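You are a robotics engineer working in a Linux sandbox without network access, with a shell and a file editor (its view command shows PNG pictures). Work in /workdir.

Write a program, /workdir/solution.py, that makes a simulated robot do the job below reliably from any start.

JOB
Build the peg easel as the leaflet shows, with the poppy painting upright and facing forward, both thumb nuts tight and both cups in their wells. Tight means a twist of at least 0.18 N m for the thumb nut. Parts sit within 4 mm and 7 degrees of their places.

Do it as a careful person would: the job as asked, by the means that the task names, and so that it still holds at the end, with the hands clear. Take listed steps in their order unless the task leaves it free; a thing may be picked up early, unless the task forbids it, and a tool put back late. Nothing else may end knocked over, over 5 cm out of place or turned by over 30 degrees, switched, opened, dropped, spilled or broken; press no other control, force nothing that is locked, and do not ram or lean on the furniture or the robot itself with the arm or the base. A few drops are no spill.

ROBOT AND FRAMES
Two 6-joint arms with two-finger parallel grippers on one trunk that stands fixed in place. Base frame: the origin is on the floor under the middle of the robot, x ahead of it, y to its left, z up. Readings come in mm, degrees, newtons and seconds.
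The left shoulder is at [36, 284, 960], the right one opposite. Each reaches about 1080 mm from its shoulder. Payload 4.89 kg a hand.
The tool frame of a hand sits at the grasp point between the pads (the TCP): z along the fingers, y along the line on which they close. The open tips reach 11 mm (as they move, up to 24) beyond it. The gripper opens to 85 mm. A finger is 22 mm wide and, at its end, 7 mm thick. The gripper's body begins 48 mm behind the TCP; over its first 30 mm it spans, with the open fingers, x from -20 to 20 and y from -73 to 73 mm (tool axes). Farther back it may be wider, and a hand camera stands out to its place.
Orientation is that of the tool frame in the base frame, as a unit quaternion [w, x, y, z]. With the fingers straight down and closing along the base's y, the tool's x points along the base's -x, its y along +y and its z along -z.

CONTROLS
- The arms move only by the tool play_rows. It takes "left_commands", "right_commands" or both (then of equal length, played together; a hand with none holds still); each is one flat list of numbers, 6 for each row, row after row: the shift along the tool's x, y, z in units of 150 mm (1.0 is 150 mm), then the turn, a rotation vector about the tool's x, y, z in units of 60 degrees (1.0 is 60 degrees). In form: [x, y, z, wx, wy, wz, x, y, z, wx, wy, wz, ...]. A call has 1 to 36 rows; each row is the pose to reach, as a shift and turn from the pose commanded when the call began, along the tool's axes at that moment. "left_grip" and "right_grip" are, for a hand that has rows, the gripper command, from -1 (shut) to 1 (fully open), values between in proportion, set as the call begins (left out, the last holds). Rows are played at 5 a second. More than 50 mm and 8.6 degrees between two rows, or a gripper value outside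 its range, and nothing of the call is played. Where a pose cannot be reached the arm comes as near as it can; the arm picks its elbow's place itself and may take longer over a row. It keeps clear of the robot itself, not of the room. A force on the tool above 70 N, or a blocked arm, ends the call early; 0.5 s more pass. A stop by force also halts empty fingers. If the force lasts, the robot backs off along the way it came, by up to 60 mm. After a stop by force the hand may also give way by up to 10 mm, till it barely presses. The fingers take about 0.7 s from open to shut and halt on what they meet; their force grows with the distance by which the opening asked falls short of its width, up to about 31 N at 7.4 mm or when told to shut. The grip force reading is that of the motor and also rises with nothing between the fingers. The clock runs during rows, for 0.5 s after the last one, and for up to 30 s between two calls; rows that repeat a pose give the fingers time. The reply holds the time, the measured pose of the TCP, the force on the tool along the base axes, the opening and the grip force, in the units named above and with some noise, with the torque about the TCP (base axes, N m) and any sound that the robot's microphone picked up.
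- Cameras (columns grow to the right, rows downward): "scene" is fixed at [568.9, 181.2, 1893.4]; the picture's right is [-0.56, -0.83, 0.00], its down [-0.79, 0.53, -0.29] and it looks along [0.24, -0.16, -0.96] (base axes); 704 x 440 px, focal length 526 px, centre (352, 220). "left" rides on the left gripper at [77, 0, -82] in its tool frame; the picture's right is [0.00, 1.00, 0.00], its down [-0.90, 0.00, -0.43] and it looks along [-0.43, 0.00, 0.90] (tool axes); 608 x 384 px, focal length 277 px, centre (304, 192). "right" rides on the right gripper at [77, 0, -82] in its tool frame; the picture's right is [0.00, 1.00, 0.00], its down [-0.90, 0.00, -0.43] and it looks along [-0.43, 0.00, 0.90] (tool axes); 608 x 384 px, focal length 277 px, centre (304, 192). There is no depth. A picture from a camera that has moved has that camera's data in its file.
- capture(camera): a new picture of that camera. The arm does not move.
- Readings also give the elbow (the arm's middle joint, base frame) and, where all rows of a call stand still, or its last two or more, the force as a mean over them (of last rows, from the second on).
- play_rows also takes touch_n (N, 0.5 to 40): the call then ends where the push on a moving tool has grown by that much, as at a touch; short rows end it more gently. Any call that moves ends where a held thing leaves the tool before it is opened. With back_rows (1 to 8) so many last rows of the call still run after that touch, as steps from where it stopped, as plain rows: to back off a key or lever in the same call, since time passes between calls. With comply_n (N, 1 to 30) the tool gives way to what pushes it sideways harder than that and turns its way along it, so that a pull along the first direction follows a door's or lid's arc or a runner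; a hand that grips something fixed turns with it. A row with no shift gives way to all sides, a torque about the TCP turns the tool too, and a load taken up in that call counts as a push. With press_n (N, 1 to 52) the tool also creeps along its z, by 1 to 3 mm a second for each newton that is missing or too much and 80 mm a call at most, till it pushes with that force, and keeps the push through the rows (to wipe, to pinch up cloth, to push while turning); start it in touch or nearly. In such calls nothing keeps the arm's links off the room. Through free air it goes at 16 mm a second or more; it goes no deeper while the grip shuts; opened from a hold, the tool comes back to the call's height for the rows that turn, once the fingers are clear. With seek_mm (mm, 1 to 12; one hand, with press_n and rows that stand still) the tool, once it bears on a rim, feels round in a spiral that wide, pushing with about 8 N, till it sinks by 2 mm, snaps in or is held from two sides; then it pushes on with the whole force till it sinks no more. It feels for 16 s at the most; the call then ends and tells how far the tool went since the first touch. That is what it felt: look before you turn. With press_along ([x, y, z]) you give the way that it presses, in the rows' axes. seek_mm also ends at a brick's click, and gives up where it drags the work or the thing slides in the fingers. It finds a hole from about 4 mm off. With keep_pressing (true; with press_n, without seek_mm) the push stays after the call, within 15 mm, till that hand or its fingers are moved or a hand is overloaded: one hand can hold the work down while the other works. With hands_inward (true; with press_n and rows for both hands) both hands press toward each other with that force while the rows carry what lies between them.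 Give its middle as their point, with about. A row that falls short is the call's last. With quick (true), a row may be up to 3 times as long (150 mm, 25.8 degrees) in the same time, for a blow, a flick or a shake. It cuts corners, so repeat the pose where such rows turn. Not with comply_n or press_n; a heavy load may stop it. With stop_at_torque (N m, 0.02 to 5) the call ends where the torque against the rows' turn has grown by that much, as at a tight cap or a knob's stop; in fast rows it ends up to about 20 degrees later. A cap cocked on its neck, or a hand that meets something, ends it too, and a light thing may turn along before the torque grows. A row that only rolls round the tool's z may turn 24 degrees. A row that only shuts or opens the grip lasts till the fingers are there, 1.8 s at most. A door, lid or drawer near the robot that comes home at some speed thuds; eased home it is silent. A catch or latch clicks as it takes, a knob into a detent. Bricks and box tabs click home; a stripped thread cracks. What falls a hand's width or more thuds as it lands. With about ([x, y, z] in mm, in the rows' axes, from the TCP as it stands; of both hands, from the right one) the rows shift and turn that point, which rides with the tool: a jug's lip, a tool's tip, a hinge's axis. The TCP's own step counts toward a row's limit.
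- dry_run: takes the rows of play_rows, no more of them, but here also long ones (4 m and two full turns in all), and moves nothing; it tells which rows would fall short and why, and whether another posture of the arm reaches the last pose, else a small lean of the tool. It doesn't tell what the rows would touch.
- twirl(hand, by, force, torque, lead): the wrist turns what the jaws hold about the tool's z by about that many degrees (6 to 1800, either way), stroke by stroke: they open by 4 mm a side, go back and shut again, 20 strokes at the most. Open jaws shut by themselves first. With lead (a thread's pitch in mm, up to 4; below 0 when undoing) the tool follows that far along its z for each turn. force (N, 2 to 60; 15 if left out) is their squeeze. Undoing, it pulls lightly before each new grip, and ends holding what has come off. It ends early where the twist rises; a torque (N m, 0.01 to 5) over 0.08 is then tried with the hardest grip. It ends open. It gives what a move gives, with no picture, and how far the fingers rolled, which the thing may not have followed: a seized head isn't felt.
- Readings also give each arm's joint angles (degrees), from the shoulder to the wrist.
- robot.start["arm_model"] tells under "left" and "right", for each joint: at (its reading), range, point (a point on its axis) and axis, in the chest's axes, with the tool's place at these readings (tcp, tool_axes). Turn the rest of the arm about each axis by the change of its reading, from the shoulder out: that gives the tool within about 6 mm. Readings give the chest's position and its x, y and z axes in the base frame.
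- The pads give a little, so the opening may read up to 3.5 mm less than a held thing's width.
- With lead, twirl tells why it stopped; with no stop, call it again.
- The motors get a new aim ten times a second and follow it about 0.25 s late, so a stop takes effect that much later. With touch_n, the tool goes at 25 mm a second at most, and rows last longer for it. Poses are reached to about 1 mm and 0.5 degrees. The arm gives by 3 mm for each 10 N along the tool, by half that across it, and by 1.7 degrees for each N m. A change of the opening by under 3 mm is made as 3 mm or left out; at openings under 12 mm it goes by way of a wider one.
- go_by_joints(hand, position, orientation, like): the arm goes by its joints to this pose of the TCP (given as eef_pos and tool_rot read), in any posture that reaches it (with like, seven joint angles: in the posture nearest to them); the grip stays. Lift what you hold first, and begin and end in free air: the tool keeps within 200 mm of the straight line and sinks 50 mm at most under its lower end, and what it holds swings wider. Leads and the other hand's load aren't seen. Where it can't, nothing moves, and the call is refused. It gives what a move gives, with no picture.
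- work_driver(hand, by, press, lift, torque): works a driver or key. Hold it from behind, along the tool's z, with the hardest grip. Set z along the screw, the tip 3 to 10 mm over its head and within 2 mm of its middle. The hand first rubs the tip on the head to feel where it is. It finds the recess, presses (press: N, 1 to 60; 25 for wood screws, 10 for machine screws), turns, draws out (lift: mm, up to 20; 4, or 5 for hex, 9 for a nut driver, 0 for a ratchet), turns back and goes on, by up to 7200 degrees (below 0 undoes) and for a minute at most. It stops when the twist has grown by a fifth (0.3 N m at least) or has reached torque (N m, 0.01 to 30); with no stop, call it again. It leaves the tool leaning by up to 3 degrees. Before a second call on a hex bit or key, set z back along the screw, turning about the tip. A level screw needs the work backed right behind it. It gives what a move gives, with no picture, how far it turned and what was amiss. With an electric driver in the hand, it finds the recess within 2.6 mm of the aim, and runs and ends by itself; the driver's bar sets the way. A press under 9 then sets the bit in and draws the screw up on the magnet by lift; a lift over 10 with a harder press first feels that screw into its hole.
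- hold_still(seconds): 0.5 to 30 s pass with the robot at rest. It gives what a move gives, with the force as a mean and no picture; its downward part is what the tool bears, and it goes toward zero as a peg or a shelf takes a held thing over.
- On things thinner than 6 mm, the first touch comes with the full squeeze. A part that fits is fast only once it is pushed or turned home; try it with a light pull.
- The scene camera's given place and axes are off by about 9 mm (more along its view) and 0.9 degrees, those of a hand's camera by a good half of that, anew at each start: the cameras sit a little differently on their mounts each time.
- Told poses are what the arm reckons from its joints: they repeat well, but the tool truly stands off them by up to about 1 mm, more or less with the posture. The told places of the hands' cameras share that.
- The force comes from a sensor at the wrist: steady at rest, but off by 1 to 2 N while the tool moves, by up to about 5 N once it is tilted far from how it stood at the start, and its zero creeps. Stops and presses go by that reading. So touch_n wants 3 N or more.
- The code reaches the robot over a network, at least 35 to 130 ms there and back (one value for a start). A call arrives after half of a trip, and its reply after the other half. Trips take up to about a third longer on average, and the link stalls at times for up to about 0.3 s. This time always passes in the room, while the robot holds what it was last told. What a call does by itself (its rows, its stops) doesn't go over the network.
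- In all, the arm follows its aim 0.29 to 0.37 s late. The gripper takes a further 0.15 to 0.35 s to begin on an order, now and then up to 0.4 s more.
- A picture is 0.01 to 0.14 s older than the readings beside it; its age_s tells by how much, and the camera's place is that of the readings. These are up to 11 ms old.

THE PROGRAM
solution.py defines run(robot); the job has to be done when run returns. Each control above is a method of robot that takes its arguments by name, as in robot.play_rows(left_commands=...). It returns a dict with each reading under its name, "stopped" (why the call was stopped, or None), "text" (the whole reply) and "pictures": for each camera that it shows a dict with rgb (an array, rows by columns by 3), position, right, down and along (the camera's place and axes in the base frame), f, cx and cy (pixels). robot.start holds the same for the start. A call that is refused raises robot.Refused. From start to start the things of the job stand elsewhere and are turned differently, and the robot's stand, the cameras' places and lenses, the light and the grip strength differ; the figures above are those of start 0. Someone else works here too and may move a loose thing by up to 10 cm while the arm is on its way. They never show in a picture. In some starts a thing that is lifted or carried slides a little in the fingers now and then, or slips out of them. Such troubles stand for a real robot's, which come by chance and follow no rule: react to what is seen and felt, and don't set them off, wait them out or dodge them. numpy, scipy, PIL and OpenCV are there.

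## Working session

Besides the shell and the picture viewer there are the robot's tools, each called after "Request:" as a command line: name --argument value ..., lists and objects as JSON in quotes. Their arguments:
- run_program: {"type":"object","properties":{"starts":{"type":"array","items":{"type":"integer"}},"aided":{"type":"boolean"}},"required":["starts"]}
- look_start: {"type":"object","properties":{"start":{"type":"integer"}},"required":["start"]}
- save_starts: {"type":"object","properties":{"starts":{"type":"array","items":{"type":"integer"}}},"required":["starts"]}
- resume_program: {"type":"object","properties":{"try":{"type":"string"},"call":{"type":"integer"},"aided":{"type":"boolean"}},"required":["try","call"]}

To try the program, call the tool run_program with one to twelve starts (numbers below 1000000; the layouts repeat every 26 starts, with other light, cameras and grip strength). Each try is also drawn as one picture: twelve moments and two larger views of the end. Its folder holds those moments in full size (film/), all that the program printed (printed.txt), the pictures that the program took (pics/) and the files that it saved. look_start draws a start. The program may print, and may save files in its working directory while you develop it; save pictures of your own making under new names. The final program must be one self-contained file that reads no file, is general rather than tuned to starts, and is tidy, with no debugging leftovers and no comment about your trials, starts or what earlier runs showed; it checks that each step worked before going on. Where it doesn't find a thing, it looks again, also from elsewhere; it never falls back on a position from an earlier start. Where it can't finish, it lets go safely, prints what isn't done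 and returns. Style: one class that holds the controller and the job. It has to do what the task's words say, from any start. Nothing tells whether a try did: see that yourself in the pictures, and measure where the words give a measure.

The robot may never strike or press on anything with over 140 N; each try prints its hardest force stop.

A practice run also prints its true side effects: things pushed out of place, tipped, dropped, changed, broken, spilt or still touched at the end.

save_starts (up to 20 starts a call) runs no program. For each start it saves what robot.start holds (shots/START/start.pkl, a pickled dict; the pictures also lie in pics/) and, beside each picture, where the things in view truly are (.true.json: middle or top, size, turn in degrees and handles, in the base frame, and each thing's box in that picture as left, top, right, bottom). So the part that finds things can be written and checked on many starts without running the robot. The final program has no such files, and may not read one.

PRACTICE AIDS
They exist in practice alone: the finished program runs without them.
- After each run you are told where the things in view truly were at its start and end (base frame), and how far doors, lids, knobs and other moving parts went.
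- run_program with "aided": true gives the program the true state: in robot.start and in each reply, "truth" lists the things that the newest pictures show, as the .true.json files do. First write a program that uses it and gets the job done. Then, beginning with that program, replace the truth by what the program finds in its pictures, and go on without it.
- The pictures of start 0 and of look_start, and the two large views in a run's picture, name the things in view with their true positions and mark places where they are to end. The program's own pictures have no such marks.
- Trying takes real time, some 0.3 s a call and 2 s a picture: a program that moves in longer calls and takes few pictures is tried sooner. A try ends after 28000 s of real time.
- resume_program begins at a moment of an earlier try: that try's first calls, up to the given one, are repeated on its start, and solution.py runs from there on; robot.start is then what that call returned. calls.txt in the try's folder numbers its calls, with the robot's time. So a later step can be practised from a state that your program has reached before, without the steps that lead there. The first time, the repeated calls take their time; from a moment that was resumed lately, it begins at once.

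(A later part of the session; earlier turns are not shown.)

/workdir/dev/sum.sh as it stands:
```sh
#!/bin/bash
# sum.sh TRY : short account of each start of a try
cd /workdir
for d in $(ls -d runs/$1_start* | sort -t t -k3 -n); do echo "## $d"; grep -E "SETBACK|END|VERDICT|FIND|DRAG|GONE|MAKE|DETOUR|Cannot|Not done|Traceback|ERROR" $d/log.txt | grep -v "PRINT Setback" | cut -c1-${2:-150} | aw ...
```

Request:
run_program --starts '[60,47,55,56,59,61,62,63,67,71,76]' --aided true

```text
start 60: the program ran to its end; ended at 1781 s after 905 calls; force stops 0; side effects: none; picture: runs/041_start60/film.png
truly, at the start (base frame, mm): easel base middle [819.0, -130.0, 770.0], turned -90.0 degrees; easel upright middle [816.0, 106.0, 754.0], turned -84.0 degrees; easel peg middle [853.0, 240.0, 772.0], turned -84.0 degrees; dipper cup middle [702.0, 160.0, 761.0], turned -84.0 degrees; easel upright middle [821.0, 50.0, 754.0], turned -84.0 degrees; easel peg middle [802.0, 224.0, 754.0], turned -97.0 degrees; dipper cup middle [657.0, -403.0, 761.0], turned -136.0 degrees; canvas ledge middle [786.0, -305.0, 760.0], turned 3.0 degrees; poppy field painting middle [797.0, -489.0, 811.0], turned -177.0 degrees; top canvas holder middle [836.0, -392.0, 757.0], turned 3.0 degrees; head rail middle [847.0, 169.0, 754.0], turned 6.0 degrees; thumb nut middle [813.0, 282.0, 751.0], turned 143.0 degrees; thumb nut middle [754.0, 266.0, 753.0], turned 178.0 degrees; ledge parts board middle [791.0, -394.0, 753.0], turned -87.0 degrees; upright parts board middle [809.0, 146.0, 758.0], turned -84.0 degrees
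truly, at the end (base frame, mm): easel base middle [759.0, -127.0, 770.0], turned 77.0 degrees; easel upright middle [738.0, -61.0, 892.0], turned 77.0 degrees; dipper cup middle [846.0, -101.0, 775.0], turned 97.0 degrees; easel upright middle [711.0, -177.0, 892.0], turned 77.0 degrees; dipper cup middle [825.0, -189.0, 775.0], turned 166.0 degrees; canvas ledge middle [746.0, -124.0, 838.0], turned 77.0 degrees; poppy field painting middle [738.0, -121.0, 908.0], turned 77.0 degrees; top canvas holder middle [719.0, -118.0, 973.0], turned 77.0 degrees; head rail middle [700.0, -114.0, 1002.0], turned -103.0 degrees; thumb nut middle [713.0, -55.0, 1017.0], turned -83.0 degrees; thumb nut middle [686.0, -172.0, 1017.0], turned 63.0 degrees; ledge parts board middle [791.0, -394.0, 753.0], turned -87.0 degrees
The easel is built.

start 47: the program ran to its end; ended at 1697 s after 866 calls; force stops 0; side effects: none; picture: runs/041_start47/film.png
truly, at the start (base frame, mm): easel base middle [900.0, 28.0, 770.0], turned -91.0 degrees; easel upright middle [870.0, 253.0, 754.0], turned -90.0 degrees; easel peg middle [976.0, 414.0, 754.0], turned -107.0 degrees; dipper cup middle [705.0, 341.0, 758.0], turned 23.0 degrees; easel upright middle [869.0, 197.0, 754.0], turned -90.0 degrees; easel peg middle [855.0, 419.0, 754.0], turned 80.0 degrees; dipper cup middle [704.0, -317.0, 759.0], turned -32.0 degrees; canvas ledge middle [859.0, -150.0, 760.0], turned 1.0 degrees; poppy field painting middle [864.0, -334.0, 811.0], turned -179.0 degrees; top canvas holder middle [907.0, -239.0, 757.0], turned 1.0 degrees; head rail middle [907.0, 312.0, 754.0], turned 0.0 degrees; thumb nut middle [917.0, 354.0, 753.0], turned -80.0 degrees; thumb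 nut middle [778.0, 357.0, 753.0], turned 108.0 degrees; upright parts board middle [867.0, 293.0, 758.0], turned -90.0 degrees; ledge parts board middle [862.0, -239.0, 753.0], turned -89.0 degrees
truly, at the end (base frame, mm): easel base middle [815.0, 9.0, 770.0], turned -92.0 degrees; easel upright middle [849.0, -53.0, 892.0], turned -92.0 degrees; easel peg middle [824.0, -51.0, 816.0], turned -101.0 degrees; dipper cup middle [705.0, 340.0, 758.0], turned 22.0 degrees; easel upright middle [785.0, 68.0, 763.0], turned -92.0 degrees; easel peg middle [918.0, 44.0, 748.0], turned -46.0 degrees; dipper cup middle [704.0, -317.0, 759.0], turned -32.0 degrees; canvas ledge middle [859.0, -150.0, 760.0], turned 1.0 degrees; poppy field painting middle [864.0, -334.0, 811.0], turned -179.0 degrees; top canvas holder middle [907.0, -239.0, 757.0], turned 1.0 degrees; head rail middle [907.0, 311.0, 754.0], turned 0.0 degrees; thumb nut middle [916.0, 353.0, 753.0], turned -79.0 degrees; thumb nut middle [777.0, 356.0, 753.0], turned 108.0 degrees
Setback: the peg is not on the easel.
Setback: the peg cannot be found.
Setback: the peg cannot be found.
Setback: the peg cannot be found.
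Setback: the peg cannot be found.
Setback: the peg cannot be found.
Setback: the peg cannot be found.
Setback: the peg is not on the easel.
Cannot go on: too many setbacks.
Not done: peg, ledge, painting, holder, rail, nut, nut, cup, cup

start 55: the program ran to its end; ended at 1667 s after 822 calls; force stops 0; side effects: none; picture: runs/041_start55/film.png
truly, at the start (base frame, mm): easel base middle [856.0, -35.0, 770.0], turned -98.0 degrees; easel upright middle [814.0, 203.0, 754.0], turned -90.0 degrees; easel peg middle [763.0, 372.0, 754.0], turned 10.0 degrees; dipper cup middle [690.0, 263.0, 761.0], turned 8.0 degrees; easel upright middle [814.0, 147.0, 754.0], turned -90.0 degrees; easel peg middle [749.0, 292.0, 754.0], turned -66.0 degrees; dipper cup middle [678.0, -322.0, 761.0], turned 93.0 degrees; canvas ledge middle [810.0, -216.0, 760.0], turned 0.0 degrees; poppy field painting middle [810.0, -400.0, 811.0], turned 180.0 degrees; top canvas holder middle [855.0, -306.0, 757.0], turned 0.0 degrees; head rail middle [867.0, 270.0, 754.0], turned 13.0 degrees; thumb nut middle [831.0, 372.0, 753.0], turned 113.0 degrees; thumb nut middle [717.0, 353.0, 753.0], turned 19.0 degrees; upright parts board middle [811.0, 243.0, 758.0], turned -90.0 degrees; ledge parts board middle [810.0, -305.0, 753.0], turned -90.0 degrees
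truly, at the end (base frame, mm): easel base middle [756.0, -11.0, 770.0], turned 86.0 degrees; easel upright middle [724.0, 51.0, 892.0], turned 86.0 degrees; dipper cup middle [837.0, 29.0, 775.0], turned 81.0 degrees; easel upright middle [716.0, -68.0, 892.0], turned 86.0 degrees; dipper cup middle [831.0, -60.0, 775.0], turned 17.0 degrees; canvas ledge middle [742.0, -10.0, 838.0], turned 86.0 degrees; poppy field painting middle [734.0, -9.0, 908.0], turned 86.0 degrees; top canvas holder middle [714.0, -8.0, 973.0], turned 86.0 degrees; head rail middle [695.0, -7.0, 1002.0], turned -94.0 degrees; thumb nut middle [697.0, 53.0, 1017.0], turned 54.0 degrees; thumb nut middle [690.0, -66.0, 1017.0], turned -87.0 degrees
The easel is built.

start 56: the program ran to its end; ended at 1646 s after 803 calls; force stops 0; side effects: none; picture: runs/041_start56/film.png
truly, at the start (base frame, mm): easel base middle [913.0, 15.0, 770.0], turned -89.0 degrees; easel upright middle [871.0, 252.0, 754.0], turned -84.0 degrees; easel peg middle [741.0, 453.0, 748.0], turned 112.0 degrees; dipper cup middle [702.0, 326.0, 759.0], turned -77.0 degrees; easel upright middle [878.0, 196.0, 754.0], turned -84.0 degrees; easel peg middle [769.0, 326.0, 754.0], turned 6.0 degrees; dipper cup middle [698.0, -335.0, 758.0], turned -55.0 degrees; canvas ledge middle [860.0, -166.0, 760.0], turned 0.0 degrees; poppy field painting middle [860.0, -350.0, 811.0], turned -180.0 degrees; top canvas holder middle [905.0, -256.0, 757.0], turned 0.0 degrees; head rail middle [919.0, 325.0, 754.0], turned 179.0 degrees; thumb nut middle [840.0, 411.0, 753.0], turned -64.0 degrees; thumb nut middle [722.0, 374.0, 753.0], turned 92.0 degrees; ledge parts board middle [860.0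, -255.0, 753.0], turned -90.0 degrees; upright parts board middle [864.0, 292.0, 758.0], turned -84.0 degrees
truly, at the end (base frame, mm): easel base middle [799.0, 30.0, 770.0], turned 92.0 degrees; easel upright middle [761.0, 89.0, 892.0], turned 92.0 degrees; dipper cup middle [876.0, 77.0, 775.0], turned -4.0 degrees; easel upright middle [765.0, -31.0, 892.0], turned 91.0 degrees; dipper cup middle [879.0, -12.0, 775.0], turned -125.0 degrees; canvas ledge middle [785.0, 30.0, 838.0], turned 92.0 degrees; poppy field painting middle [777.0, 31.0, 908.0], turned 92.0 degrees; top canvas holder middle [757.0, 29.0, 973.0], turned 92.0 degrees; head rail middle [739.0, 28.0, 1002.0], turned 92.0 degrees; thumb nut middle [739.0, -32.0, 1017.0], turned -180.0 degrees; thumb nut middle [735.0, 88.0, 1017.0], turned -70.0 degrees
The easel is built.

start 59: the program ran to its end; ended at 2249 s after 1059 calls; force stops 0; side effects: none; picture: runs/041_start59/film.png
truly, at the start (base frame, mm): easel base middle [861.0, 71.0, 770.0], turned -95.0 degrees; easel upright middle [863.0, 305.0, 754.0], turned -90.0 degrees; easel peg middle [737.0, 428.0, 754.0], turned -151.0 degrees; dipper cup middle [766.0, 382.0, 761.0], turned 77.0 degrees; easel upright middle [863.0, 249.0, 754.0], turned -90.0 degrees; easel peg middle [940.0, 481.0, 762.0], turned 79.0 degrees; dipper cup middle [794.0, -187.0, 761.0], turned -126.0 degrees; canvas ledge middle [868.0, -109.0, 760.0], turned 0.0 degrees; poppy field painting middle [866.0, -293.0, 811.0], turned 180.0 degrees; top canvas holder middle [912.0, -199.0, 757.0], turned 0.0 degrees; head rail middle [900.0, 365.0, 754.0], turned 0.0 degrees; thumb nut middle [735.0, 480.0, 751.0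], turned 173.0 degrees; thumb nut middle [841.0, 412.0, 753.0], turned -47.0 degrees; upright parts board middle [860.0, 345.0, 758.0], turned -90.0 degrees
truly, at the end (base frame, mm): easel base middle [799.0, 93.0, 770.0], turned 99.0 degrees; easel upright middle [755.0, 146.0, 892.0], turned 99.0 degrees; easel peg middle [795.0, 31.0, 815.0], turned 96.0 degrees; dipper cup middle [884.0, 62.0, 775.0], turned 67.0 degrees; easel upright middle [775.0, 28.0, 892.0], turned 98.0 degrees; easel peg middle [779.0, 150.0, 816.0], turned 107.0 degrees; dipper cup middle [870.0, 151.0, 775.0], turned 124.0 degrees; canvas ledge middle [787.0, 91.0, 838.0], turned 99.0 degrees; poppy field painting middle [779.0, 91.0, 908.0], turned 99.0 degrees; top canvas holder middle [759.0, 86.0, 973.0], turned 99.0 degrees; head rail middle [741.0, 83.0, 1002.0], turned -81.0 degrees; thumb nut middle [730.0, 142.0, 1017.0], turned -71.0 degrees; thumb nut middle [749.0, 24.0, 1017.0], turned 134.0 degrees
Setback: the right arm was stopped: stopped in row 6 (right hand): the held thing left the tool; the commanded pose is now the measured one.
Setback: the left arm was stopped: stopped in row 12 (left hand): the held thing left the tool; the commanded pose is now the measured one.
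Setback: the left arm was stopped: stopped in row 7 (left hand): the held thing left the tool; the commanded pose is now the measured one.
Setback: the left arm was stopped: stopped in row 5 (left hand): the held thing left the tool; the commanded pose is now the measured one.
The easel is built.

start 61: the program ran to its end; ended at 1890 s after 919 calls; force stops 0; side effects: none; picture: runs/041_start61/film.png
truly, at the start (base frame, mm): easel base middle [847.0, -71.0, 770.0], turned -91.0 degrees; easel upright middle [813.0, 155.0, 754.0], turned -90.0 degrees; easel peg middle [896.0, 334.0, 762.0], turned -146.0 degrees; dipper cup middle [705.0, 220.0, 761.0], turned -90.0 degrees; easel upright middle [813.0, 99.0, 754.0], turned -90.0 degrees; easel peg middle [893.0, 247.0, 754.0], turned -87.0 degrees; dipper cup middle [683.0, -320.0, 761.0], turned 179.0 degrees; canvas ledge middle [792.0, -252.0, 760.0], turned -1.0 degrees; poppy field painting middle [790.0, -436.0, 811.0], turned 179.0 degrees; top canvas holder middle [836.0, -342.0, 757.0], turned -1.0 degrees; head rail middle [650.0, 272.0, 752.0], turned 82.0 degrees; thumb nut middle [823.0, 253.0, 753.0], turned -112.0 degrees; thumb nut middle [843.0, 341.0, 747.0], turned -82.0 degrees; ledge parts board middle [791.0, -341.0, 753.0], turned -91.0 degrees; upright parts board middle [810.0, 195.0, 758.0], turned -90.0 degrees
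truly, at the end (base frame, mm): easel base middle [758.0, -59.0, 770.0], turned 83.0 degrees; easel upright middle [731.0, 5.0, 892.0], turned 82.0 degrees; dipper cup middle [841.0, -24.0, 775.0], turned 159.0 degrees; easel upright middle [716.0, -114.0, 892.0], turned 82.0 degrees; dipper cup middle [830.0, -113.0, 775.0], turned 112.0 degrees; canvas ledge middle [745.0, -57.0, 838.0], turned 83.0 degrees; poppy field painting middle [736.0, -56.0, 908.0], turned 83.0 degrees; top canvas holder middle [717.0, -54.0, 973.0], turned 83.0 degrees; head rail middle [699.0, -51.0, 1002.0], turned -97.0 degrees; thumb nut middle [690.0, -110.0, 1017.0], turned 106.0 degrees; thumb nut middle [705.0, 8.0, 1017.0], turned 81.0 degrees; ledge parts board middle [791.0, -341.0, 753.0], turned -91.0 degrees
Setback: the painting cannot be made out.
The easel is built.

start 62: the program ran to its end; ended at 1758 s after 850 calls; force stops 0; side effects: none; picture: runs/041_start62/film.png
truly, at the start (base frame, mm): easel base middle [876.0, -24.0, 770.0], turned -4.0 degrees; easel upright middle [863.0, 205.0, 754.0], turned -90.0 degrees; easel peg middle [824.0, 331.0, 754.0], turned -88.0 degrees; dipper cup middle [713.0, 259.0, 761.0], turned -78.0 degrees; easel upright middle [863.0, 149.0, 754.0], turned -90.0 degrees; easel peg middle [883.0, 391.0, 762.0], turned 128.0 degrees; dipper cup middle [721.0, -272.0, 761.0], turned 81.0 degrees; canvas ledge middle [859.0, -198.0, 760.0], turned 2.0 degrees; poppy field painting middle [864.0, -382.0, 811.0], turned -178.0 degrees; top canvas holder middle [906.0, -287.0, 757.0], turned 2.0 degrees; head rail middle [900.0, 265.0, 754.0], turned 0.0 degrees; thumb nut middle [968.0, 384.0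, 747.0], turned -79.0 degrees; thumb nut middle [760.0, 382.0, 750.0], turned 139.0 degrees; ledge parts board middle [861.0, -287.0, 753.0], turned -88.0 degrees
truly, at the end (base frame, mm): easel base middle [800.0, -9.0, 770.0], turned 88.0 degrees; easel upright middle [767.0, 52.0, 892.0], turned 87.0 degrees; dipper cup middle [880.0, 34.0, 775.0], turned 176.0 degrees; easel upright middle [763.0, -68.0, 892.0], turned 87.0 degrees; dipper cup middle [877.0, -58.0, 775.0], turned -161.0 degrees; canvas ledge middle [787.0, -9.0, 838.0], turned 88.0 degrees; poppy field painting middle [778.0, -10.0, 908.0], turned 88.0 degrees; top canvas holder middle [759.0, -8.0, 973.0], turned 88.0 degrees; head rail middle [741.0, -7.0, 1002.0], turned -92.0 degrees; thumb nut middle [741.0, 52.0, 1017.0], turned -92.0 degrees; thumb nut middle [737.0, -67.0, 1017.0], turned -64.0 degrees
The easel is built.

start 63: the program ran to its end; ended at 2034 s after 973 calls; force stops 0; side effects: none; picture: runs/041_start63/film.png
truly, at the start (base frame, mm): easel base middle [832.0, -27.0, 770.0], turned -90.0 degrees; easel upright middle [813.0, 205.0, 754.0], turned -90.0 degrees; easel peg middle [870.0, 305.0, 754.0], turned -79.0 degrees; dipper cup middle [690.0, 269.0, 761.0], turned -143.0 degrees; easel upright middle [813.0, 149.0, 754.0], turned -90.0 degrees; easel peg middle [845.0, 368.0, 754.0], turned -111.0 degrees; dipper cup middle [692.0, -294.0, 761.0], turned 56.0 degrees; canvas ledge middle [781.0, -213.0, 760.0], turned 6.0 degrees; poppy field painting middle [800.0, -396.0, 811.0], turned -174.0 degrees; top canvas holder middle [835.0, -298.0, 757.0], turned 6.0 degrees; head rail middle [850.0, 265.0, 754.0], turned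 0.0 degrees; thumb nut middle [702.0, 327.0, 753.0], turned -106.0 degrees; thumb nut middle [915.0, 383.0, 750.0], turned -51.0 degrees; ledge parts board middle [790.0, -301.0, 753.0], turned -84.0 degrees; upright parts board middle [810.0, 245.0, 758.0], turned -90.0 degrees
truly, at the end (base frame, mm): easel base middle [758.0, -9.0, 770.0], turned 87.0 degrees; easel upright middle [718.0, -66.0, 892.0], turned 87.0 degrees; dipper cup middle [838.0, 31.0, 775.0], turned -71.0 degrees; easel upright middle [726.0, 53.0, 892.0], turned 87.0 degrees; dipper cup middle [833.0, -59.0, 775.0], turned -8.0 degrees; canvas ledge middle [744.0, -8.0, 838.0], turned 87.0 degrees; poppy field painting middle [735.0, -7.0, 908.0], turned 87.0 degrees; top canvas holder middle [715.0, -6.0, 973.0], turned 87.0 degrees; head rail middle [697.0, -5.0, 1002.0], turned -93.0 degrees; thumb nut middle [699.0, 55.0, 1017.0], turned 137.0 degrees; thumb nut middle [692.0, -64.0, 1017.0], turned 108.0 degrees; ledge parts board middle [790.0, -301.0, 753.0], turned -84.0 degrees
Setback: the left arm was stopped: stopped in row 12 (left hand): the held thing left the tool; the commanded pose is now the measured one.
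The easel is built.

start 67: the program ran to its end; ended at 1775 s after 892 calls; force stops 0; side effects: none; picture: runs/041_start67/film.png
truly, at the start (base frame, mm): easel base middle [811.0, -126.0, 770.0], turned -92.0 degrees; easel upright middle [813.0, 105.0, 754.0], turned -90.0 degrees; easel peg middle [761.0, 366.0, 748.0], turned 89.0 degrees; dipper cup middle [653.0, 212.0, 759.0], turned 34.0 degrees; easel upright middle [813.0, 49.0, 754.0], turned -90.0 degrees; easel peg middle [877.0, 283.0, 762.0], turned -165.0 degrees; dipper cup middle [668.0, -422.0, 759.0], turned -154.0 degrees; canvas ledge middle [835.0, -309.0, 760.0], turned -3.0 degrees; poppy field painting middle [824.0, -492.0, 811.0], turned 177.0 degrees; top canvas holder middle [874.0, -401.0, 757.0], turned -3.0 degrees; head rail middle [850.0, 165.0, 754.0], turned 0.0 degrees; thumb nut middle [797.0, 283.0, 747.0], turned -31.0 degrees; thumb nut middle [712.0, 294.0, 747.0], turned 57.0 degrees; upright parts board middle [810.0, 145.0, 758.0], turned -90.0 degrees
truly, at the end (base frame, mm): easel base middle [757.0, -118.0, 770.0], turned 76.0 degrees; easel upright middle [737.0, -52.0, 892.0], turned 75.0 degrees; dipper cup middle [843.0, -93.0, 775.0], turned 16.0 degrees; easel upright middle [708.0, -167.0, 892.0], turned 75.0 degrees; dipper cup middle [822.0, -181.0, 775.0], turned 137.0 degrees; canvas ledge middle [744.0, -115.0, 838.0], turned 76.0 degrees; poppy field painting middle [736.0, -112.0, 908.0], turned 76.0 degrees; top canvas holder middle [717.0, -108.0, 973.0], turned 76.0 degrees; head rail middle [699.0, -104.0, 1002.0], turned -104.0 degrees; thumb nut middle [712.0, -45.0, 1017.0], turned -145.0 degrees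; thumb nut middle [683.0, -161.0, 1017.0], turned -152.0 degrees
Setback: the left arm was stopped: stopped in row 13 (left hand): the held thing left the tool; the commanded pose is now the measured one.
Setback: the holder is no longer where it was.
The easel is built.

start 71: the program ran to its end; ended at 1841 s after 898 calls; force stops 0; side effects: none; picture: runs/041_start71/film.png
truly, at the start (base frame, mm): easel base middle [907.0, -18.0, 770.0], turned -88.0 degrees; easel upright middle [863.0, 205.0, 754.0], turned -90.0 degrees; easel peg middle [719.0, 312.0, 754.0], turned 68.0 degrees; dipper cup middle [701.0, 252.0, 759.0], turned -58.0 degrees; easel upright middle [863.0, 149.0, 754.0], turned -90.0 degrees; easel peg middle [950.0, 374.0, 754.0], turned -13.0 degrees; dipper cup middle [704.0, -225.0, 758.0], turned 159.0 degrees; canvas ledge middle [867.0, -209.0, 760.0], turned -5.0 degrees; poppy field painting middle [852.0, -393.0, 811.0], turned 175.0 degrees; top canvas holder middle [824.0, -300.0, 757.0], turned -177.0 degrees; head rail middle [897.0, 256.0, 754.0], turned 176.0 degrees; thumb nut middle [873.0, 308.0, 753.0], turned -81.0 degrees; thumb nut middle [754.0, 383.0, 747.0], turned 119.0 degrees; ledge parts board middle [860.0, -298.0, 753.0], turned -95.0 degrees
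truly, at the end (base frame, mm): easel base middle [799.0, -5.0, 770.0], turned 87.0 degrees; easel upright middle [767.0, 56.0, 892.0], turned 87.0 degrees; dipper cup middle [880.0, 35.0, 775.0], turned 167.0 degrees; easel upright middle [761.0, -63.0, 892.0], turned 87.0 degrees; dipper cup middle [876.0, -54.0, 775.0], turned 87.0 degrees; canvas ledge middle [786.0, -5.0, 838.0], turned 87.0 degrees; poppy field painting middle [777.0, -4.0, 908.0], turned 87.0 degrees; top canvas holder middle [758.0, -4.0, 973.0], turned 87.0 degrees; head rail middle [739.0, -3.0, 1002.0], turned 87.0 degrees; thumb nut middle [735.0, -62.0, 1017.0], turned 146.0 degrees; thumb nut middle [740.0, 57.0, 1017.0], turned 15.0 degrees
Setback: the holder is no longer where it was.
Setback: the left arm was stopped: stopped in row 7 (left hand): the held thing left the tool; the commanded pose is now the measured one.
The easel is built.

start 76: the program ran to its end; ended at 1763 s after 837 calls; force stops 0; side effects: none; picture: runs/041_start76/film.png
truly, at the start (base frame, mm): easel base middle [874.0, -24.0, 770.0], turned -90.0 degrees; easel upright middle [863.0, 205.0, 754.0], turned -90.0 degrees; easel peg middle [732.0, 317.0, 754.0], turned 84.0 degrees; dipper cup middle [755.0, 270.0, 761.0], turned -90.0 degrees; easel upright middle [863.0, 149.0, 754.0], turned -90.0 degrees; easel peg middle [851.0, 301.0, 754.0], turned -122.0 degrees; dipper cup middle [746.0, -327.0, 761.0], turned -73.0 degrees; canvas ledge middle [860.0, -209.0, 760.0], turned -1.0 degrees; poppy field painting middle [856.0, -393.0, 811.0], turned 179.0 degrees; top canvas holder middle [904.0, -300.0, 757.0], turned -1.0 degrees; head rail middle [900.0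, 265.0, 754.0], turned 0.0 degrees; thumb nut middle [906.0, 381.0, 750.0], turned 111.0 degrees; thumb nut middle [798.0, 390.0, 747.0], turned 82.0 degrees; ledge parts board middle [859.0, -298.0, 753.0], turned -91.0 degrees; upright parts board middle [860.0, 245.0, 758.0], turned -90.0 degrees
truly, at the end (base frame, mm): easel base middle [798.0, -6.0, 770.0], turned 88.0 degrees; easel upright middle [765.0, 54.0, 892.0], turned 87.0 degrees; dipper cup middle [878.0, 37.0, 775.0], turned 163.0 degrees; easel upright middle [762.0, -65.0, 892.0], turned 87.0 degrees; dipper cup middle [876.0, -54.0, 775.0], turned 29.0 degrees; canvas ledge middle [785.0, -6.0, 838.0], turned 88.0 degrees; poppy field painting middle [777.0, -6.0, 908.0], turned 88.0 degrees; top canvas holder middle [758.0, -5.0, 973.0], turned 88.0 degrees; head rail middle [739.0, -5.0, 1002.0], turned -92.0 degrees; thumb nut middle [739.0, 55.0, 1017.0], turned -89.0 degrees; thumb nut middle [736.0, -64.0, 1017.0], turned -117.0 degrees
Setback: the upright is no longer where it was.
The easel is built.
```

```bash
cd /workdir && dev/sum.sh 041 170 14
```

```text
## runs/041_start47
[231] FIND AGAIN cup [703.88 342.34 759.39] yaw -0.0 tilt 13.9
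[314] EXAMINED peg GONE
[314] SETBACK in install : the peg is not on the easel
[326] FIND AGAIN base [806.77  10.97 768.91] yaw -91.3 tilt 0.3
[336] FIND AGAIN peg [819.57  70.62 747.44] yaw 0.0 tilt 90.0
[400] SETBACK in find_again : the peg cannot be found
[776] FIND AGAIN peg [810.69  69.49 802.89] yaw 0.0 tilt 5.6
[861] PRINT Cannot go on: too many setbacks.
[865] PRINT Not done: peg, ledge, painting, holder, rail, nut, nut, cup, cup
[865] END t 1697.1 real 1754 pics 322
[865] VERDICT FAILED upr 1.2 | upright UNSEEN | peg 4.1 BAD tilt 3 yaw 0 | peg UNSEEN | ledge UNSEEN | painting UNSEEN | holder UNSEEN | rail UNSEEN | nut UNSEEN | nut UN
## runs/041_start55
[821] END t 1667.2 real 2313 pics 246
[821] VERDICT FAILED upr 1.1 | upr 0.8 | peg 4.1 BAD tilt 4 yaw 0 | peg 0.5 | led 1.5 | pai 1.0 | hol 0.9 | rai 2.5 | nut 0.6 | nut 1.5 | cup 1.4 | cup 0.7
## runs/041_start56
[503] FIND AGAIN cup [701.06 326.18 759.08] yaw -0.0 tilt 20.3
[802] END t 1645.4 real 2230 pics 234
[802] VERDICT OK upr 0.8 | upr 1.0 | peg 0.7 | peg 0.6 | led 1.5 | pai 2.0 | hol 0.9 | rai 1.4 | nut 0.4 | nut 0.2 | cup 0.2 | cup 0.7
## runs/041_start59
[420] SETBACK in travel : the right arm was stopped: stopped in row 6 (right hand): the held thing left the tool; the commanded pose is now the measured one
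[432] FIND AGAIN holder [ 890.73 -140.21  751.5 ] yaw 0.0 tilt 0.0
[543] SETBACK in travel : the left arm was stopped: stopped in row 12 (left hand): the held thing left the tool; the commanded pose is now the measured one
[554] FIND AGAIN nut [843.19 249.34 747.  ] yaw 0.0 tilt 0.0
[581] SETBACK in travel : the left arm was stopped: stopped in row 7 (left hand): the held thing left the tool; the commanded pose is now the measured one
[592] FIND AGAIN nut [902.99 257.68 747.  ] yaw 0.0 tilt 0.0
[610] grasp left nut cost 23.7 open 40 tip [-8.  0.  9.] z [-1.  0. -0.] x [ 0.  0. -1.] DETOUR
[633] grasp left nut cost 12.7 open 40 tip [-3.   0.  11.5] z [-0.82  0.   -0.57] x [-0.57  0.    0.82] DETOUR
[763] SETBACK in travel : the left arm was stopped: stopped in row 5 (left hand): the held thing left the tool; the commanded pose is now the measured one
[778] FIND AGAIN nut [751.73 259.57 747.  ] yaw 0.0 tilt 0.0
[794] FIND AGAIN nut [727.98 205.03 746.78] yaw -0.0 tilt 3.3
[812] grasp left nut cost 13.0 open 40 tip [-3.   0.  10.3] z [-0.71  0.   -0.71] x [ 0.71  0.   -0.71] DETOUR
[1058] END t 2248.9 real 2835 pics 295
[1058] VERDICT FAILED upr 0.8 | upr 1.4 | peg 4.4 BAD tilt 5 yaw 0 | peg 1.6 | led 0.6 | pai 1.8 | hol 1.0 | rai 0.9 | nut 1.7 | nut 1.5 | cup 1.2 | cup 1.4
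## runs/041_start60
[427] FIND AGAIN painting [ 796.57 -488.42  810.93] yaw -176.7 tilt 0.1
[904] END t 1780.8 real 2463 pics 271
[904] VERDICT OK upr 0.5 | upr 0.6 | peg 1.0 | peg 0.4 | led 0.9 | pai 1.3 | hol 0.5 | rai 1.9 | nut 0.8 | nut 0.8 | cup 0.6 | cup 0.4
## runs/041_start61
[240] grasp left peg cost 14.6 open 58 tip [ 5.  6. -4.] z [ 0.  1. -0.] x [ 1. -0.  0.] DETOUR
[436] FIND AGAIN painting [ 789.28 -436.52  810.96] yaw 179.3 tilt 0.2
[448] FIND AGAIN painting [ 788.85 -436.65  811.14] yaw 179.4 tilt 0.4
[460] FIND AGAIN painting [ 788.88 -436.49  810.23] yaw 179.3 tilt 0.2
[467] SETBACK in inspect : the painting cannot be made out
[918] END t 1889.4 real 2566 pics 267
[918] VERDICT OK upr 0.7 | upr 0.4 | peg 1.8 | peg 0.6 | led 0.8 | pai 1.1 | hol 0.4 | rai 1.2 | nut 1.2 | nut 1.0 | cup 0.5 | cup 0.4
## runs/041_start62
[636] grasp left nut cost 10.8 open 40 tip [-3.   0.   7.2] z [-0.42  0.   -0.91] x [ 0.91  0.   -0.42] DETOUR
[849] END t 1757.3 real 2436 pics 242
[849] VERDICT OK upr 0.3 | upr 0.4 | peg 1.2 | peg 0.7 | led 0.7 | pai 2.0 | hol 0.6 | rai 0.5 | nut 0.9 | nut 1.3 | cup 1.3 | cup 0.8
## runs/041_start63
[261] grasp left peg cost 16.3 open 58 tip [-5.  6. -4.] z [ 0.  1. -0.] x [ 1. -0.  0.] DETOUR
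[427] FIND AGAIN painting [ 799.81 -395.82  810.84] yaw -174.1 tilt 0.3
[591] SETBACK in travel : the left arm was stopped: stopped in row 12 (left hand): the held thing left the tool; the commanded pose is now the measured one
[603] FIND AGAIN nut [756.75 198.31 747.  ] yaw 0.0 tilt 0.0
[620] grasp left nut cost 22.1 open 40 tip [-3.  0.  4.] z [-0.71  0.    0.71] x [-0.71  0.   -0.71] DETOUR
[759] grasp right nut cost 11.5 open 40 tip [-3.   0.  11.5] z [-0.82  0.   -0.57] x [ 0.57  0.   -0.82] DETOUR
[972] END t 2034.0 real 2775 pics 283
[972] VERDICT OK upr 0.3 | upr 2.0 | peg 1.3 | peg 1.4 | led 1.5 | pai 2.0 | hol 2.0 | rai 2.6 | nut 2.0 | nut 1.0 | cup 1.4 | cup 1.1
## runs/041_start67
[243] SETBACK in travel : the left arm was stopped: stopped in row 13 (left hand): the held thing left the tool; the commanded pose is now the measured one
[252] FIND AGAIN peg [760.11 228.11 747.44] yaw 0.0 tilt 90.0
[475] SETBACK in grasp : the holder is no longer where it was
[494] FIND AGAIN holder [ 874.8  -402.12  756.32] yaw -3.9 tilt 1.1
[690] FIND AGAIN cup [652.01 211.77 760.09] yaw 0.1 tilt 20.7
[891] END t 1774.8 real 2347 pics 254
[891] VERDICT OK upr 0.8 | upr 0.8 | peg 1.0 | peg 0.7 | led 0.9 | pai 1.0 | hol 0.4 | rai 1.1 | nut 0.5 | nut 0.5 | cup 0.4 | cup 1.1
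## runs/041_start71
[418] SETBACK in grasp : the holder is no longer where it was
[435] FIND AGAIN holder [ 821.43 -303.55  762.5 ] yaw -175.6 tilt 3.1
[446] DRAG holder [ 880.3  -336.66  757.16] yaw -176.1 tilt 0.2 ('right', np.float64(0.6), array([10.73, 53.94,  0.  ]), array([ 0.,  0., -1.]))
[460] FIND AGAIN holder [ 890.46 -282.66  756.82] yaw -173.8 tilt 3.3
[667] FIND AGAIN cup [700.42 252.14 758.44] yaw -0.0 tilt 17.5
[829] SETBACK in travel : the left arm was stopped: stopped in row 7 (left hand): the held thing left the tool; the commanded pose is now the measured one
[841] FIND AGAIN cup [779.79 204.91 755.  ] yaw 0.0 tilt 0.0
[897] END t 1841.2 real 2425 pics 259
[897] VERDICT OK upr 0.8 | upr 0.3 | peg 1.3 | peg 1.3 | led 0.9 | pai 0.9 | hol 1.2 | rai 1.8 | nut 0.9 | nut 1.2 | cup 1.0 | cup 0.9
## runs/041_start76
[107] SETBACK in grasp : the upright is no longer where it was
[120] FIND AGAIN upright [867.63 149.1  755.88] yaw -89.9 tilt 90.2
[836] END t 1762.6 real 2358 pics 246
[836] VERDICT OK upr 1.2 | upr 1.3 | peg 1.2 | peg 1.4 | led 0.7 | pai 1.0 | hol 1.4 | rai 1.2 | nut 1.9 | nut 1.3 | cup 1.2 | cup 0.8
```

```bash
cd /workdir && cat src/75_mount.py src/77_nut.py
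```

```text
    # ------------------------------------------------------------ mounting

    def fit_easel(self, pictures, part=None):
        """Fits the base, its uprights and a held or just mounted part to pictures; the first one sets the frame."""
        base = self.base
        base.pose = frame(np.r_[base.pose[:2, 3], self.table.height], UP, base.pose[:3, 1] * [1, 1, 0])
        unknowns = [self.freedom(base, [3, 3, 0.7, 0.2, 0.2, 1.5]), *self.drifts(pictures)]
        for upright in self.all_of(UPRIGHT):
            if upright.seat is not None and upright is not part:
                upright.seat = upright.meant
                unknowns.append(self.freedom(upright, [0.1, 0.1, 0.4, 0.3, 0.4, 0.3],
                                             upright.seat @ shift(z=SOCKET_DEPTH / 2)))
        if part:
            is_held = part.seat is None
            unknowns.append(self.grip_freedom(part, pictures) if is_held else self.freedom(part, [1, 1, 3, 1, 1, 1]))
        self.fit(pictures, unknowns, (5, 3, 2, 1.5, 1.2))

    def check_easel(self, pictures):
        share, points = self.agreement(pictures, self.base)
        if points > 40 and share < 0.55:
            raise Setback("the easel is not where it was")

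    def observe(self, side, earlier=(), afresh=True):
        """Looks with both hands at the easel and at the part in the hand of side."""
        self.check_hold(side)
        thing = self.held[side]
        pictures = [self.capture(side), self.capture(OTHER[side])]
        if self.in_sight(pictures[1], self.cloud(thing), thing).mean() < 0.05:
            pictures.pop()
        pictures += earlier
        if afresh:
            self.fit_easel(pictures)
            if self.agreement(pictures, self.base)[0] < 0.55:
                self.fit(pictures, [self.freedom(self.base, [8, 8, 0.1, 0.1, 0.1, 4])], (4, 3, 2), slack=14)
            self.fit_grip(side, pictures[:1] if thing.model is CUP else pictures)
        self.fit_easel(pictures, thing)
        self.check_easel(pictures)
        return pictures

    def watch(self, side, task, earlier=()):
        """Brings the free hand's camera to where it sees a held part meet its place; tells whether it could."""
        thing, other = self.held[side], OTHER[side]
        height = min(task.tight + 4, self.height_left(side, task))
        coming = [self.approach(task, task.twin, thing.grip, h) for h in (height, max(height - 25, 0))]
        points = np.vstack([carry(coming[0] @ thing.grip, ring(15, 8)[0] + mouth - depth * UP)
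                            for mouth in task.mouths for depth in task.depths])
        eyes = [carry(self.aim[side], LENS[:3, 3])] + [picture.told[:3, 3] for picture in earlier]
        thing.pose = coming[0] @ thing.grip
        pose = self.vantage(other, points, 160 + 30 * len(task.mouths), task.slants, eyes, coming=coming)
        thing.pose = self.aim[side] @ thing.grip
        if pose is not None:
            self.travel(other, pose, gap=85)
        return pose is not None

    def way(self, task):
        return self.base.pose[:3, :3] @ task.way

    def offsets(self, task, pose):
        """How far a part at pose is from its seat along its way, and how its mouths stand off that way."""
        off = carry(pose, task.mouths) - carry(self.base.pose @ self.seat_of(task, task.twin), task.mouths)
        heights = -off @ self.way(task)
        return heights.mean(), off + np.outer(heights, self.way(task))

    def height_left(self, side, task):
        return self.offsets(task, self.aim[side] @ self.held[side].grip)[0]

    def run_up(self, side, task, height):
        """The joints lag a little behind their aims, so a part always arrives the way that it is to go on."""
        poses = [self.approach(task, task.twin, self.held[side].grip, height + h) for h in (8, 8, 6, 4, 2, 0)]
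        self.line(side, poses[0], step=10)
        self.play(side, poses)

    def align(self, side, task):
        """Lines a held part up just short of where it fits tightly, by what the cameras show of both."""
        thing = self.held[side]
        self.watch(side, task)
        earlier = self.observe(side)[1:]
        for attempt in range(1, 6):
            self.run_up(side, task, task.tight + 4)
            if attempt == 1 and not self.watch(side, task, earlier):
                earlier = []
            self.observe(side, earlier, afresh=attempt == 1)
            misses = self.offsets(task, thing.pose)[1]
            miss = max(length(misses.mean(0)), 0.5 * length(misses).max())
            turned = apart(self.base.pose @ self.seat_of(task, task.twin), thing.pose)[1]
            if miss < task.play + 0.1 * attempt and turned < 0.7 + 0.1 * attempt:
                break

    def advance(self, side, task, height, force, step=3):
        """Moves a held part on along its way till it is height mm short of its seat or meets this force."""
        thing, free = self.held[side], self.force(side)
        aside = self.offsets(task, self.aim[side] @ thing.grip)[1].mean(0)
        goal = shift(*aside) @ self.approach(task, task.twin, thing.grip, height)
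        if not self.line(side, goal, step=step, touch_n=force):
            self.ease(side, free)
        self.check_hold(side)

    def press(self, side, task, force, **options):
        along, free = self.aim[side][:3, :3].T @ self.way(task), self.force(side)
        self.play(side, [self.aim[side]] * 4, press_n=force, press_along=along.tolist(), **options)
        self.ease(side, free)
        self.check_hold(side)

    def withdraw(self, side, task):
        """Draws a held part off the easel, the way it came."""
        height, misses = self.offsets(task, self.aim[side] @ self.held[side].grip)
        if height < task.entry + 12 and length(misses).max() < 30:
            self.line(side, shift(*self.way(task) * (height - task.entry - 14)) @ self.aim[side], step=6)

    def dab(self, side, task):
        """Tries a small part on its place with light touches, ever farther round its aim; tells whether it went in."""
        thing = self.held[side]
        bottom = self.stop_short(task, thing.grip, thing.width) - 3
        across = frame(np.zeros(3), self.way(task), [0, 1, 0])
        for k in range(20):
            aside = shift(*carry(across @ turn("z", 137.5 * k), [0.45 * np.sqrt(k), 0, 0]))
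            self.play(side, [aside @ self.approach(task, task.twin, thing.grip, task.tight + h) for h in (8, 8, 5, 3)])
            self.line(side, aside @ self.approach(task, task.twin, thing.grip, bottom), step=1.5, touch_n=4)
            self.check_hold(side)
            if self.height_left(side, task) < task.tight - 4:
                return True
        return False

    def enter(self, side, task, feel):
        """Gets a lined-up part past its mouth, pressing or feeling round if it catches; tells whether it is in."""
        if task.model is NUT or task.model is CUP:
            return self.dab(side, task)
        inside = task.tight - 3.5
        self.advance(side, task, inside - 3, 5, step=1.5)
        self.observe(side)
        if self.height_left(side, task) > inside and task.model is not PEG:
            self.press(side, task, 8, **({"seek_mm": 3} if feel else {}))
            self.observe(side)
        return self.height_left(side, task) < inside

    def slide_home(self, side, task):
        """Moves a part that is past its mouth on to its seat."""
        thing = self.held[side]
        short = self.stop_short(task, thing.grip, thing.width)
        for attempt in range(4 * (self.height_left(side, task) > short + 1.5)):
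            if task.model is PEG:
                self.advance(side, task, short or -1, 4)
                self.observe(side)
            else:
                self.advance(side, task, short - 3, 6 + 5 * attempt)
            if self.height_left(side, task) < short + 2:
                return
            if task.model is not PEG:
                self.press(side, task, 9 + 4 * attempt, comply_n=2)
                self.observe(side)
                if self.height_left(side, task) < short + 2:
                    return

    def release(self, side, task, height):
        """Books the part in a hand as mounted, height mm short of its seat."""
        thing, self.held[side] = self.held[side], None
        thing.meant, thing.seat = task.seat @ task.twin, self.seat_of(task, task.twin, height)
        task.part = thing

    def bring(self, task):
        """Fetches a part, unless a hand holds it already, and carries it to its place; gives the hand."""
        side = next((s for s in SIDES if self.held[s]), None) or self.fetch(task)
        thing = self.held[side]
        for brush in (0, 1.5):
            cost, twin = self.seat_option(side, thing, task, thing.grip, thing.width, brush)
            if cost < np.inf:
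                break
        else:
            raise Setback(f"the {thing.model.name} sits badly in the fingers")
        task.twin = twin
        self.travel(side, self.approach(task, twin, thing.grip, task.entry + 20))
        self.measure_grip(side)
        return side

    def take_hold_again(self, task, pictures):
        """Grasps a part that sits on the easel but is not home; gives the hand."""
        thing, plans = task.part, []
        for side, grasp in product(SIDES, thing.model.grasps):
            grip = inverse(grasp.pose)
            cost, twin = self.seat_option(side, thing, task, grip, grasp.width)
            if cost < np.inf:
                plans.append(Record(cost=cost + grasp.cost + self.stop_short(task, grip, grasp.width), side=side,
                                    twin=twin, grasp=grasp, opening=grasp.width + 10,
                                    pose=self.where(thing) @ inverse(task.twin) @ twin))
        if not plans:
            raise Setback(f"no grasp can reach the {thing.model.name} on the easel")
        plan = min(plans, key=lambda option: option.cost)
        thing.seat, task.twin = thing.seat @ inverse(task.twin) @ plan.twin, plan.twin
        thing.meant = task.seat @ plan.twin
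        self.grasp(thing, plan, pictures)
        task.part = None
        self.watch(plan.side, task)
        self.observe(plan.side)
        return plan.side

    def push_home(self, task):
        """Taps a peg that sits in its hole the rest of the way with the shut fingers; one long push would wedge it."""
        thing = task.part
        height = self.offsets(task, self.where(thing))[0]
        grips = [inverse(pinch([0, 0, PEG_HEAD], tilt, 0)[0].pose) for tilt in (0, 15)]
        plans = [(*self.seat_option(side, thing, task, grip, 0), side, grip) for side in SIDES for grip in grips]
        cost, twin, side, grip = min(plans, key=lambda plan: plan[0])
        if cost == np.inf:
            raise Setback("no hand can reach the peg on the easel")
        before = self.approach(task, twin, grip, task.entry + 15)
        self.travel(side, before, gap=0)
        if not self.line(side, self.approach(task, twin, grip, height + 3), step=5, touch_n=4):
            self.play(side, [self.approach(task, twin, grip, h + back)
                             for h in np.arange(height - 2, -3.5, -2) for back in (0, 0, 0, 4, 4, 4)])
        self.line(side, before, step=12)
        thing.seat = self.seat_of(task, task.twin)

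    def fit_seat(self, task, pictures):
        """Fits how a part sits on the easel, trying all heights at which it may have stuck; tells its likeness."""
        thing, tries = task.part, []
        self.fit_easel(pictures, thing)
        for height in [None, 0, 4, 8, 13, task.tight, task.entry]:
            if height is not None:
                thing.seat = self.seat_of(task, task.twin, height)
                self.fit(pictures, [self.freedom(thing, [2, 2, 3, 2, 2, 2])], (4, 3, 2, 1.5), slack=5)
            tries.append((self.likeness(pictures, thing), len(tries), thing.seat))
        likeness, _, thing.seat = max(tries)
        if thing.model.round:
            thing.seat = frame(thing.seat[:3, 3], thing.seat[:3, 2], thing.meant[:3, 1])
        return likeness

    def examine(self, task):
        """Looks at a part on the easel and fits how it sits; gives the pictures, or None if it is gone."""
        thing, pictures = task.part, []
        pose, start = self.where(thing), thing.seat
        points = carry(pose, thing.model.cloud[::2])
        points = points[self.room_for_eyes(points, thing)]
        for side in sorted(SIDES, key=lambda s: -SIDES[s] * (pose[1, 3] - self.base.pose[1, 3] + 1)):
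            pictures += self.look_at(side, points, 180 + 0.7 * thing.model.radius, 2, (35, 55, 70), thing)
            if pictures and self.fit_seat(task, pictures) > 0.85 * thing.model.enough:
                if self.agreement(pictures, self.base)[0] > 0.55:
                    return pictures
            thing.seat = start
        return None

    def room_for_eyes(self, points, thing):
        """Which points of a mounted part lie outside the other parts."""
        return np.min([distances(points, self.where(t) @ place, half, is_rod) for t in self.family(self.base)
                       if t is not thing for place, half, is_rod in t.model.solids], axis=0) > 0.5

    def is_home(self, task):
        thing = task.part
        height, misses = self.offsets(task, self.where(thing))
        in_line = length(misses).max() < (4 if task.hosts else 2.6) and angle(thing.seat[:3, 2], thing.meant[:3, 2]) < 6
        return -4 < height < 2.4 and in_line and (task.fast or task.model is not NUT)

    def install(self, task):
        """Mounts one part and makes sure that it sits."""
        for _ in range(6):
            if task.part:
                pictures = self.examine(task)
                if pictures is None:
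                    thing, task.part = task.part, None
                    self.lose(thing)
                    raise Setback(f"the {task.model.name} is not on the easel")
                if self.is_home(task):
                    return
                if task.model is PEG:
                    self.push_home(task)
                    continue
                if task.model is NUT and self.offsets(task, self.where(task.part))[0] < THREAD_LENGTH + 3:
                    self.tighten(task, pictures)
                    continue
                side = self.take_hold_again(task, pictures)
            else:
                side = self.bring(task)
            thing = self.held[side]
            for attempt in range(4):
                height, misses = self.offsets(task, thing.pose)
                if height < task.tight - 3.5 and length(misses).max() < 2.6:
                    break
                if attempt == 3:
                    raise Setback(f"the {thing.model.name} does not go in")
                self.withdraw(side, task)
                self.align(side, task)
                if self.enter(side, task, feel=attempt > 0):
                    break
            self.slide_home(side, task)
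            self.release(side, task, max(self.height_left(side, task), 0))
            self.draw_back(side, thing.width + 10)
        raise Setback(f"the {task.model.name} does not go home")

    # ------------------------------------------------------------ thumb nuts

    def wrist_roll(self, side, pose):
        """The last joint's angle at a pose, counted so that turning a nut on lowers it."""
        return SIDES[side] * self.solve_joints(side, pose)[0][5]

    def stroke(self, side, goal, gap, sink=0.0, **options):
        """Sets the fingers and rolls the wrist to the angle goal, sinking by sink mm; tells why it stopped, if so."""
        degrees = self.wrist_roll(side, self.aim[side]) - goal
        shares = np.linspace(0, 1, 1 + int(np.ceil(abs(degrees) / 23.9)))
        rows = np.outer(shares, [0, 0, sink / 150, 0, 0, degrees / 60])
        options.update({side + "_commands": rows.ravel().tolist(), side + "_grip": gap / 42.5 - 1})
        stopped = self.call("play_rows", **options)["stopped"]
        self.aim[side] = self.tool(side) if stopped else self.aim[side] @ shift(z=sink) @ turn("z", degrees)
        return stopped

    def ledge_pose(self):
        return self.base.pose @ self.seat_of(next(task for task in self.tasks if task.model is LEDGE), EYE)

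    def choose_hands(self, task):
        """A hand that can turn a nut all the way round, and a grasp by which the other one holds the ledge."""
        plans, rolls = [], [turn("z", roll) for roll in range(0, 360, 45)]
        for side, end, tilt in product(SIDES, (1, -1), (45, 53, 61)):
            tool = self.approach(task, EYE, inverse(NUT_GRASP), 0)
            twin = turn("z", -self.wrist_roll(side, tool))
            tool = self.approach(task, twin, inverse(NUT_GRASP), 0)
            cost = self.strain(side, [tool, tool @ shift(z=-55)], NUT_OPENING, [task.part])
            for grasp in pinch([87 * end, 0, 5], tilt * end, 54):
                path = [self.ledge_pose() @ grasp.pose @ shift(z=-back) for back in (0, 30, 60)]
                room = min(self.between(self.body(side, tool @ roll, NUT_OPENING), self.other_arm(side, pose))
                           for roll in rolls for pose in path[::2])
                if room > 15:
                    strain = self.strain(OTHER[side], path, LEDGE_OPENING, self.all_of(LEDGE)) + 40 / room
                    plans.append(Record(cost=cost + strain - tilt / 30, side=side, twin=twin, end=end, grasp=grasp))
        plan = min((plan for plan in plans if plan.cost < np.inf), key=lambda plan: plan.cost, default=None)
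        if plan is None:
            raise Setback("the hands cannot reach the nut and the ledge at once")
        return plan

    def run_down(self, side, height):
        """Turns a nut that is height mm short of its seat till the twist rises twice in a row; tells whether it did."""
        stops, rolled = 0, 0.0
        while not stops and rolled < 360 * (THREAD_LENGTH + 2) / THREAD_PITCH:
            sink = min(2 * STROKE / 360 * THREAD_PITCH, height)
            stops = int(bool(self.stroke(side, -STROKE, 21, sink, stop_at_torque=0.12)))
            if not stops:
                self.stroke(side, STROKE, NUT_OPENING)
            height, rolled = height - sink, rolled + 2 * STROKE
        for _ in range(4):
            reply = self.call("twirl", hand=side, by=360, force=15, torque=NUT_TORQUE, lead=THREAD_PITCH * (height > 1))
            self.aim[side], rolled = self.tool(side), reply["fingers rolled"]
            height -= rolled / 360 * THREAD_PITCH
            stops = stops + 1 if "twist" in (reply["stopped"] or "") and (rolled < 45 or not stops) else 0
            if stops == 2:
                return True
        return False

    def lift_ledge(self, side, hold, end, steps):
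        """Moves the end of the ledge that a hand holds; steps give the shift toward the uprights and the lift."""
        pivot = self.ledge_pose() @ shift(95 * end, 0, 10)
        self.play(side, [pivot @ shift(0, back, lift) @ turn("y", 0.6 * lift * end) @ inverse(pivot) @ hold
                         for back, lift in steps for _ in range(3)])

    def tighten(self, task, pictures):
        """Tightens a nut that sits on its stud.

        The other hand holds the ledge, so that the light easel cannot turn along, and lifts it off the pegs, which
        work their way out under its weight while the easel is handled. At the end it walks the peg beside it back in,
        by setting the ledge on it, pushing it toward the upright and lifting it again.
        """
        plan, nut = self.choose_hands(task), task.part
        side, helper = plan.side, OTHER[plan.side]
        height = float(np.clip(self.offsets(task, self.where(nut))[0], 0, THREAD_LENGTH))
        waiting = self.ledge_pose() @ plan.grasp.pose @ shift(z=-60)
        self.park_other(helper)
        self.travel(helper, waiting, gap=LEDGE_OPENING)
        self.travel(side, self.approach(task, plan.twin, inverse(NUT_GRASP), 55), gap=NUT_OPENING)
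        if apart(self.aim[helper], waiting)[0] > 5:
            raise Setback("the arms block each other")
        latest = [self.capture(side), self.capture(helper)]
        self.fit_easel(latest + pictures, nut)
        self.check_easel(latest)
        hold = self.ledge_pose() @ plan.grasp.pose
        try:
            for hand, goal in ((helper, hold), (side, self.approach(task, plan.twin, inverse(NUT_GRASP), height))):
                self.line(hand, goal @ shift(z=-22))
                if self.line(hand, goal, step=5, touch_n=6) and apart(self.tool(hand), goal)[0] > 2.5:
                    raise Setback("the fingers met something at the easel")
            self.stroke(side, STROKE, NUT_OPENING)
            self.set_gap(helper, 0)
            if abs(self.gap(helper) - 53) > 5:
                raise Setback("the fingers missed the ledge")
            self.lift_ledge(helper, hold, plan.end, [(0, 2)])
            task.fast = self.run_down(side, height)
            nut.seat = self.seat_of(task, task.twin)
            walk = [(-1.5, 2), (-1.5, -0.2), (1.5, -0.2), (1.5, 2)]
            self.lift_ledge(helper, hold, plan.end, 8 * walk + [(0, 2), (0, 0)])
        finally:
            self.set_gap(side, NUT_OPENING)
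            self.draw_back(helper, LEDGE_OPENING)
            self.draw_back(side, NUT_OPENING)
```

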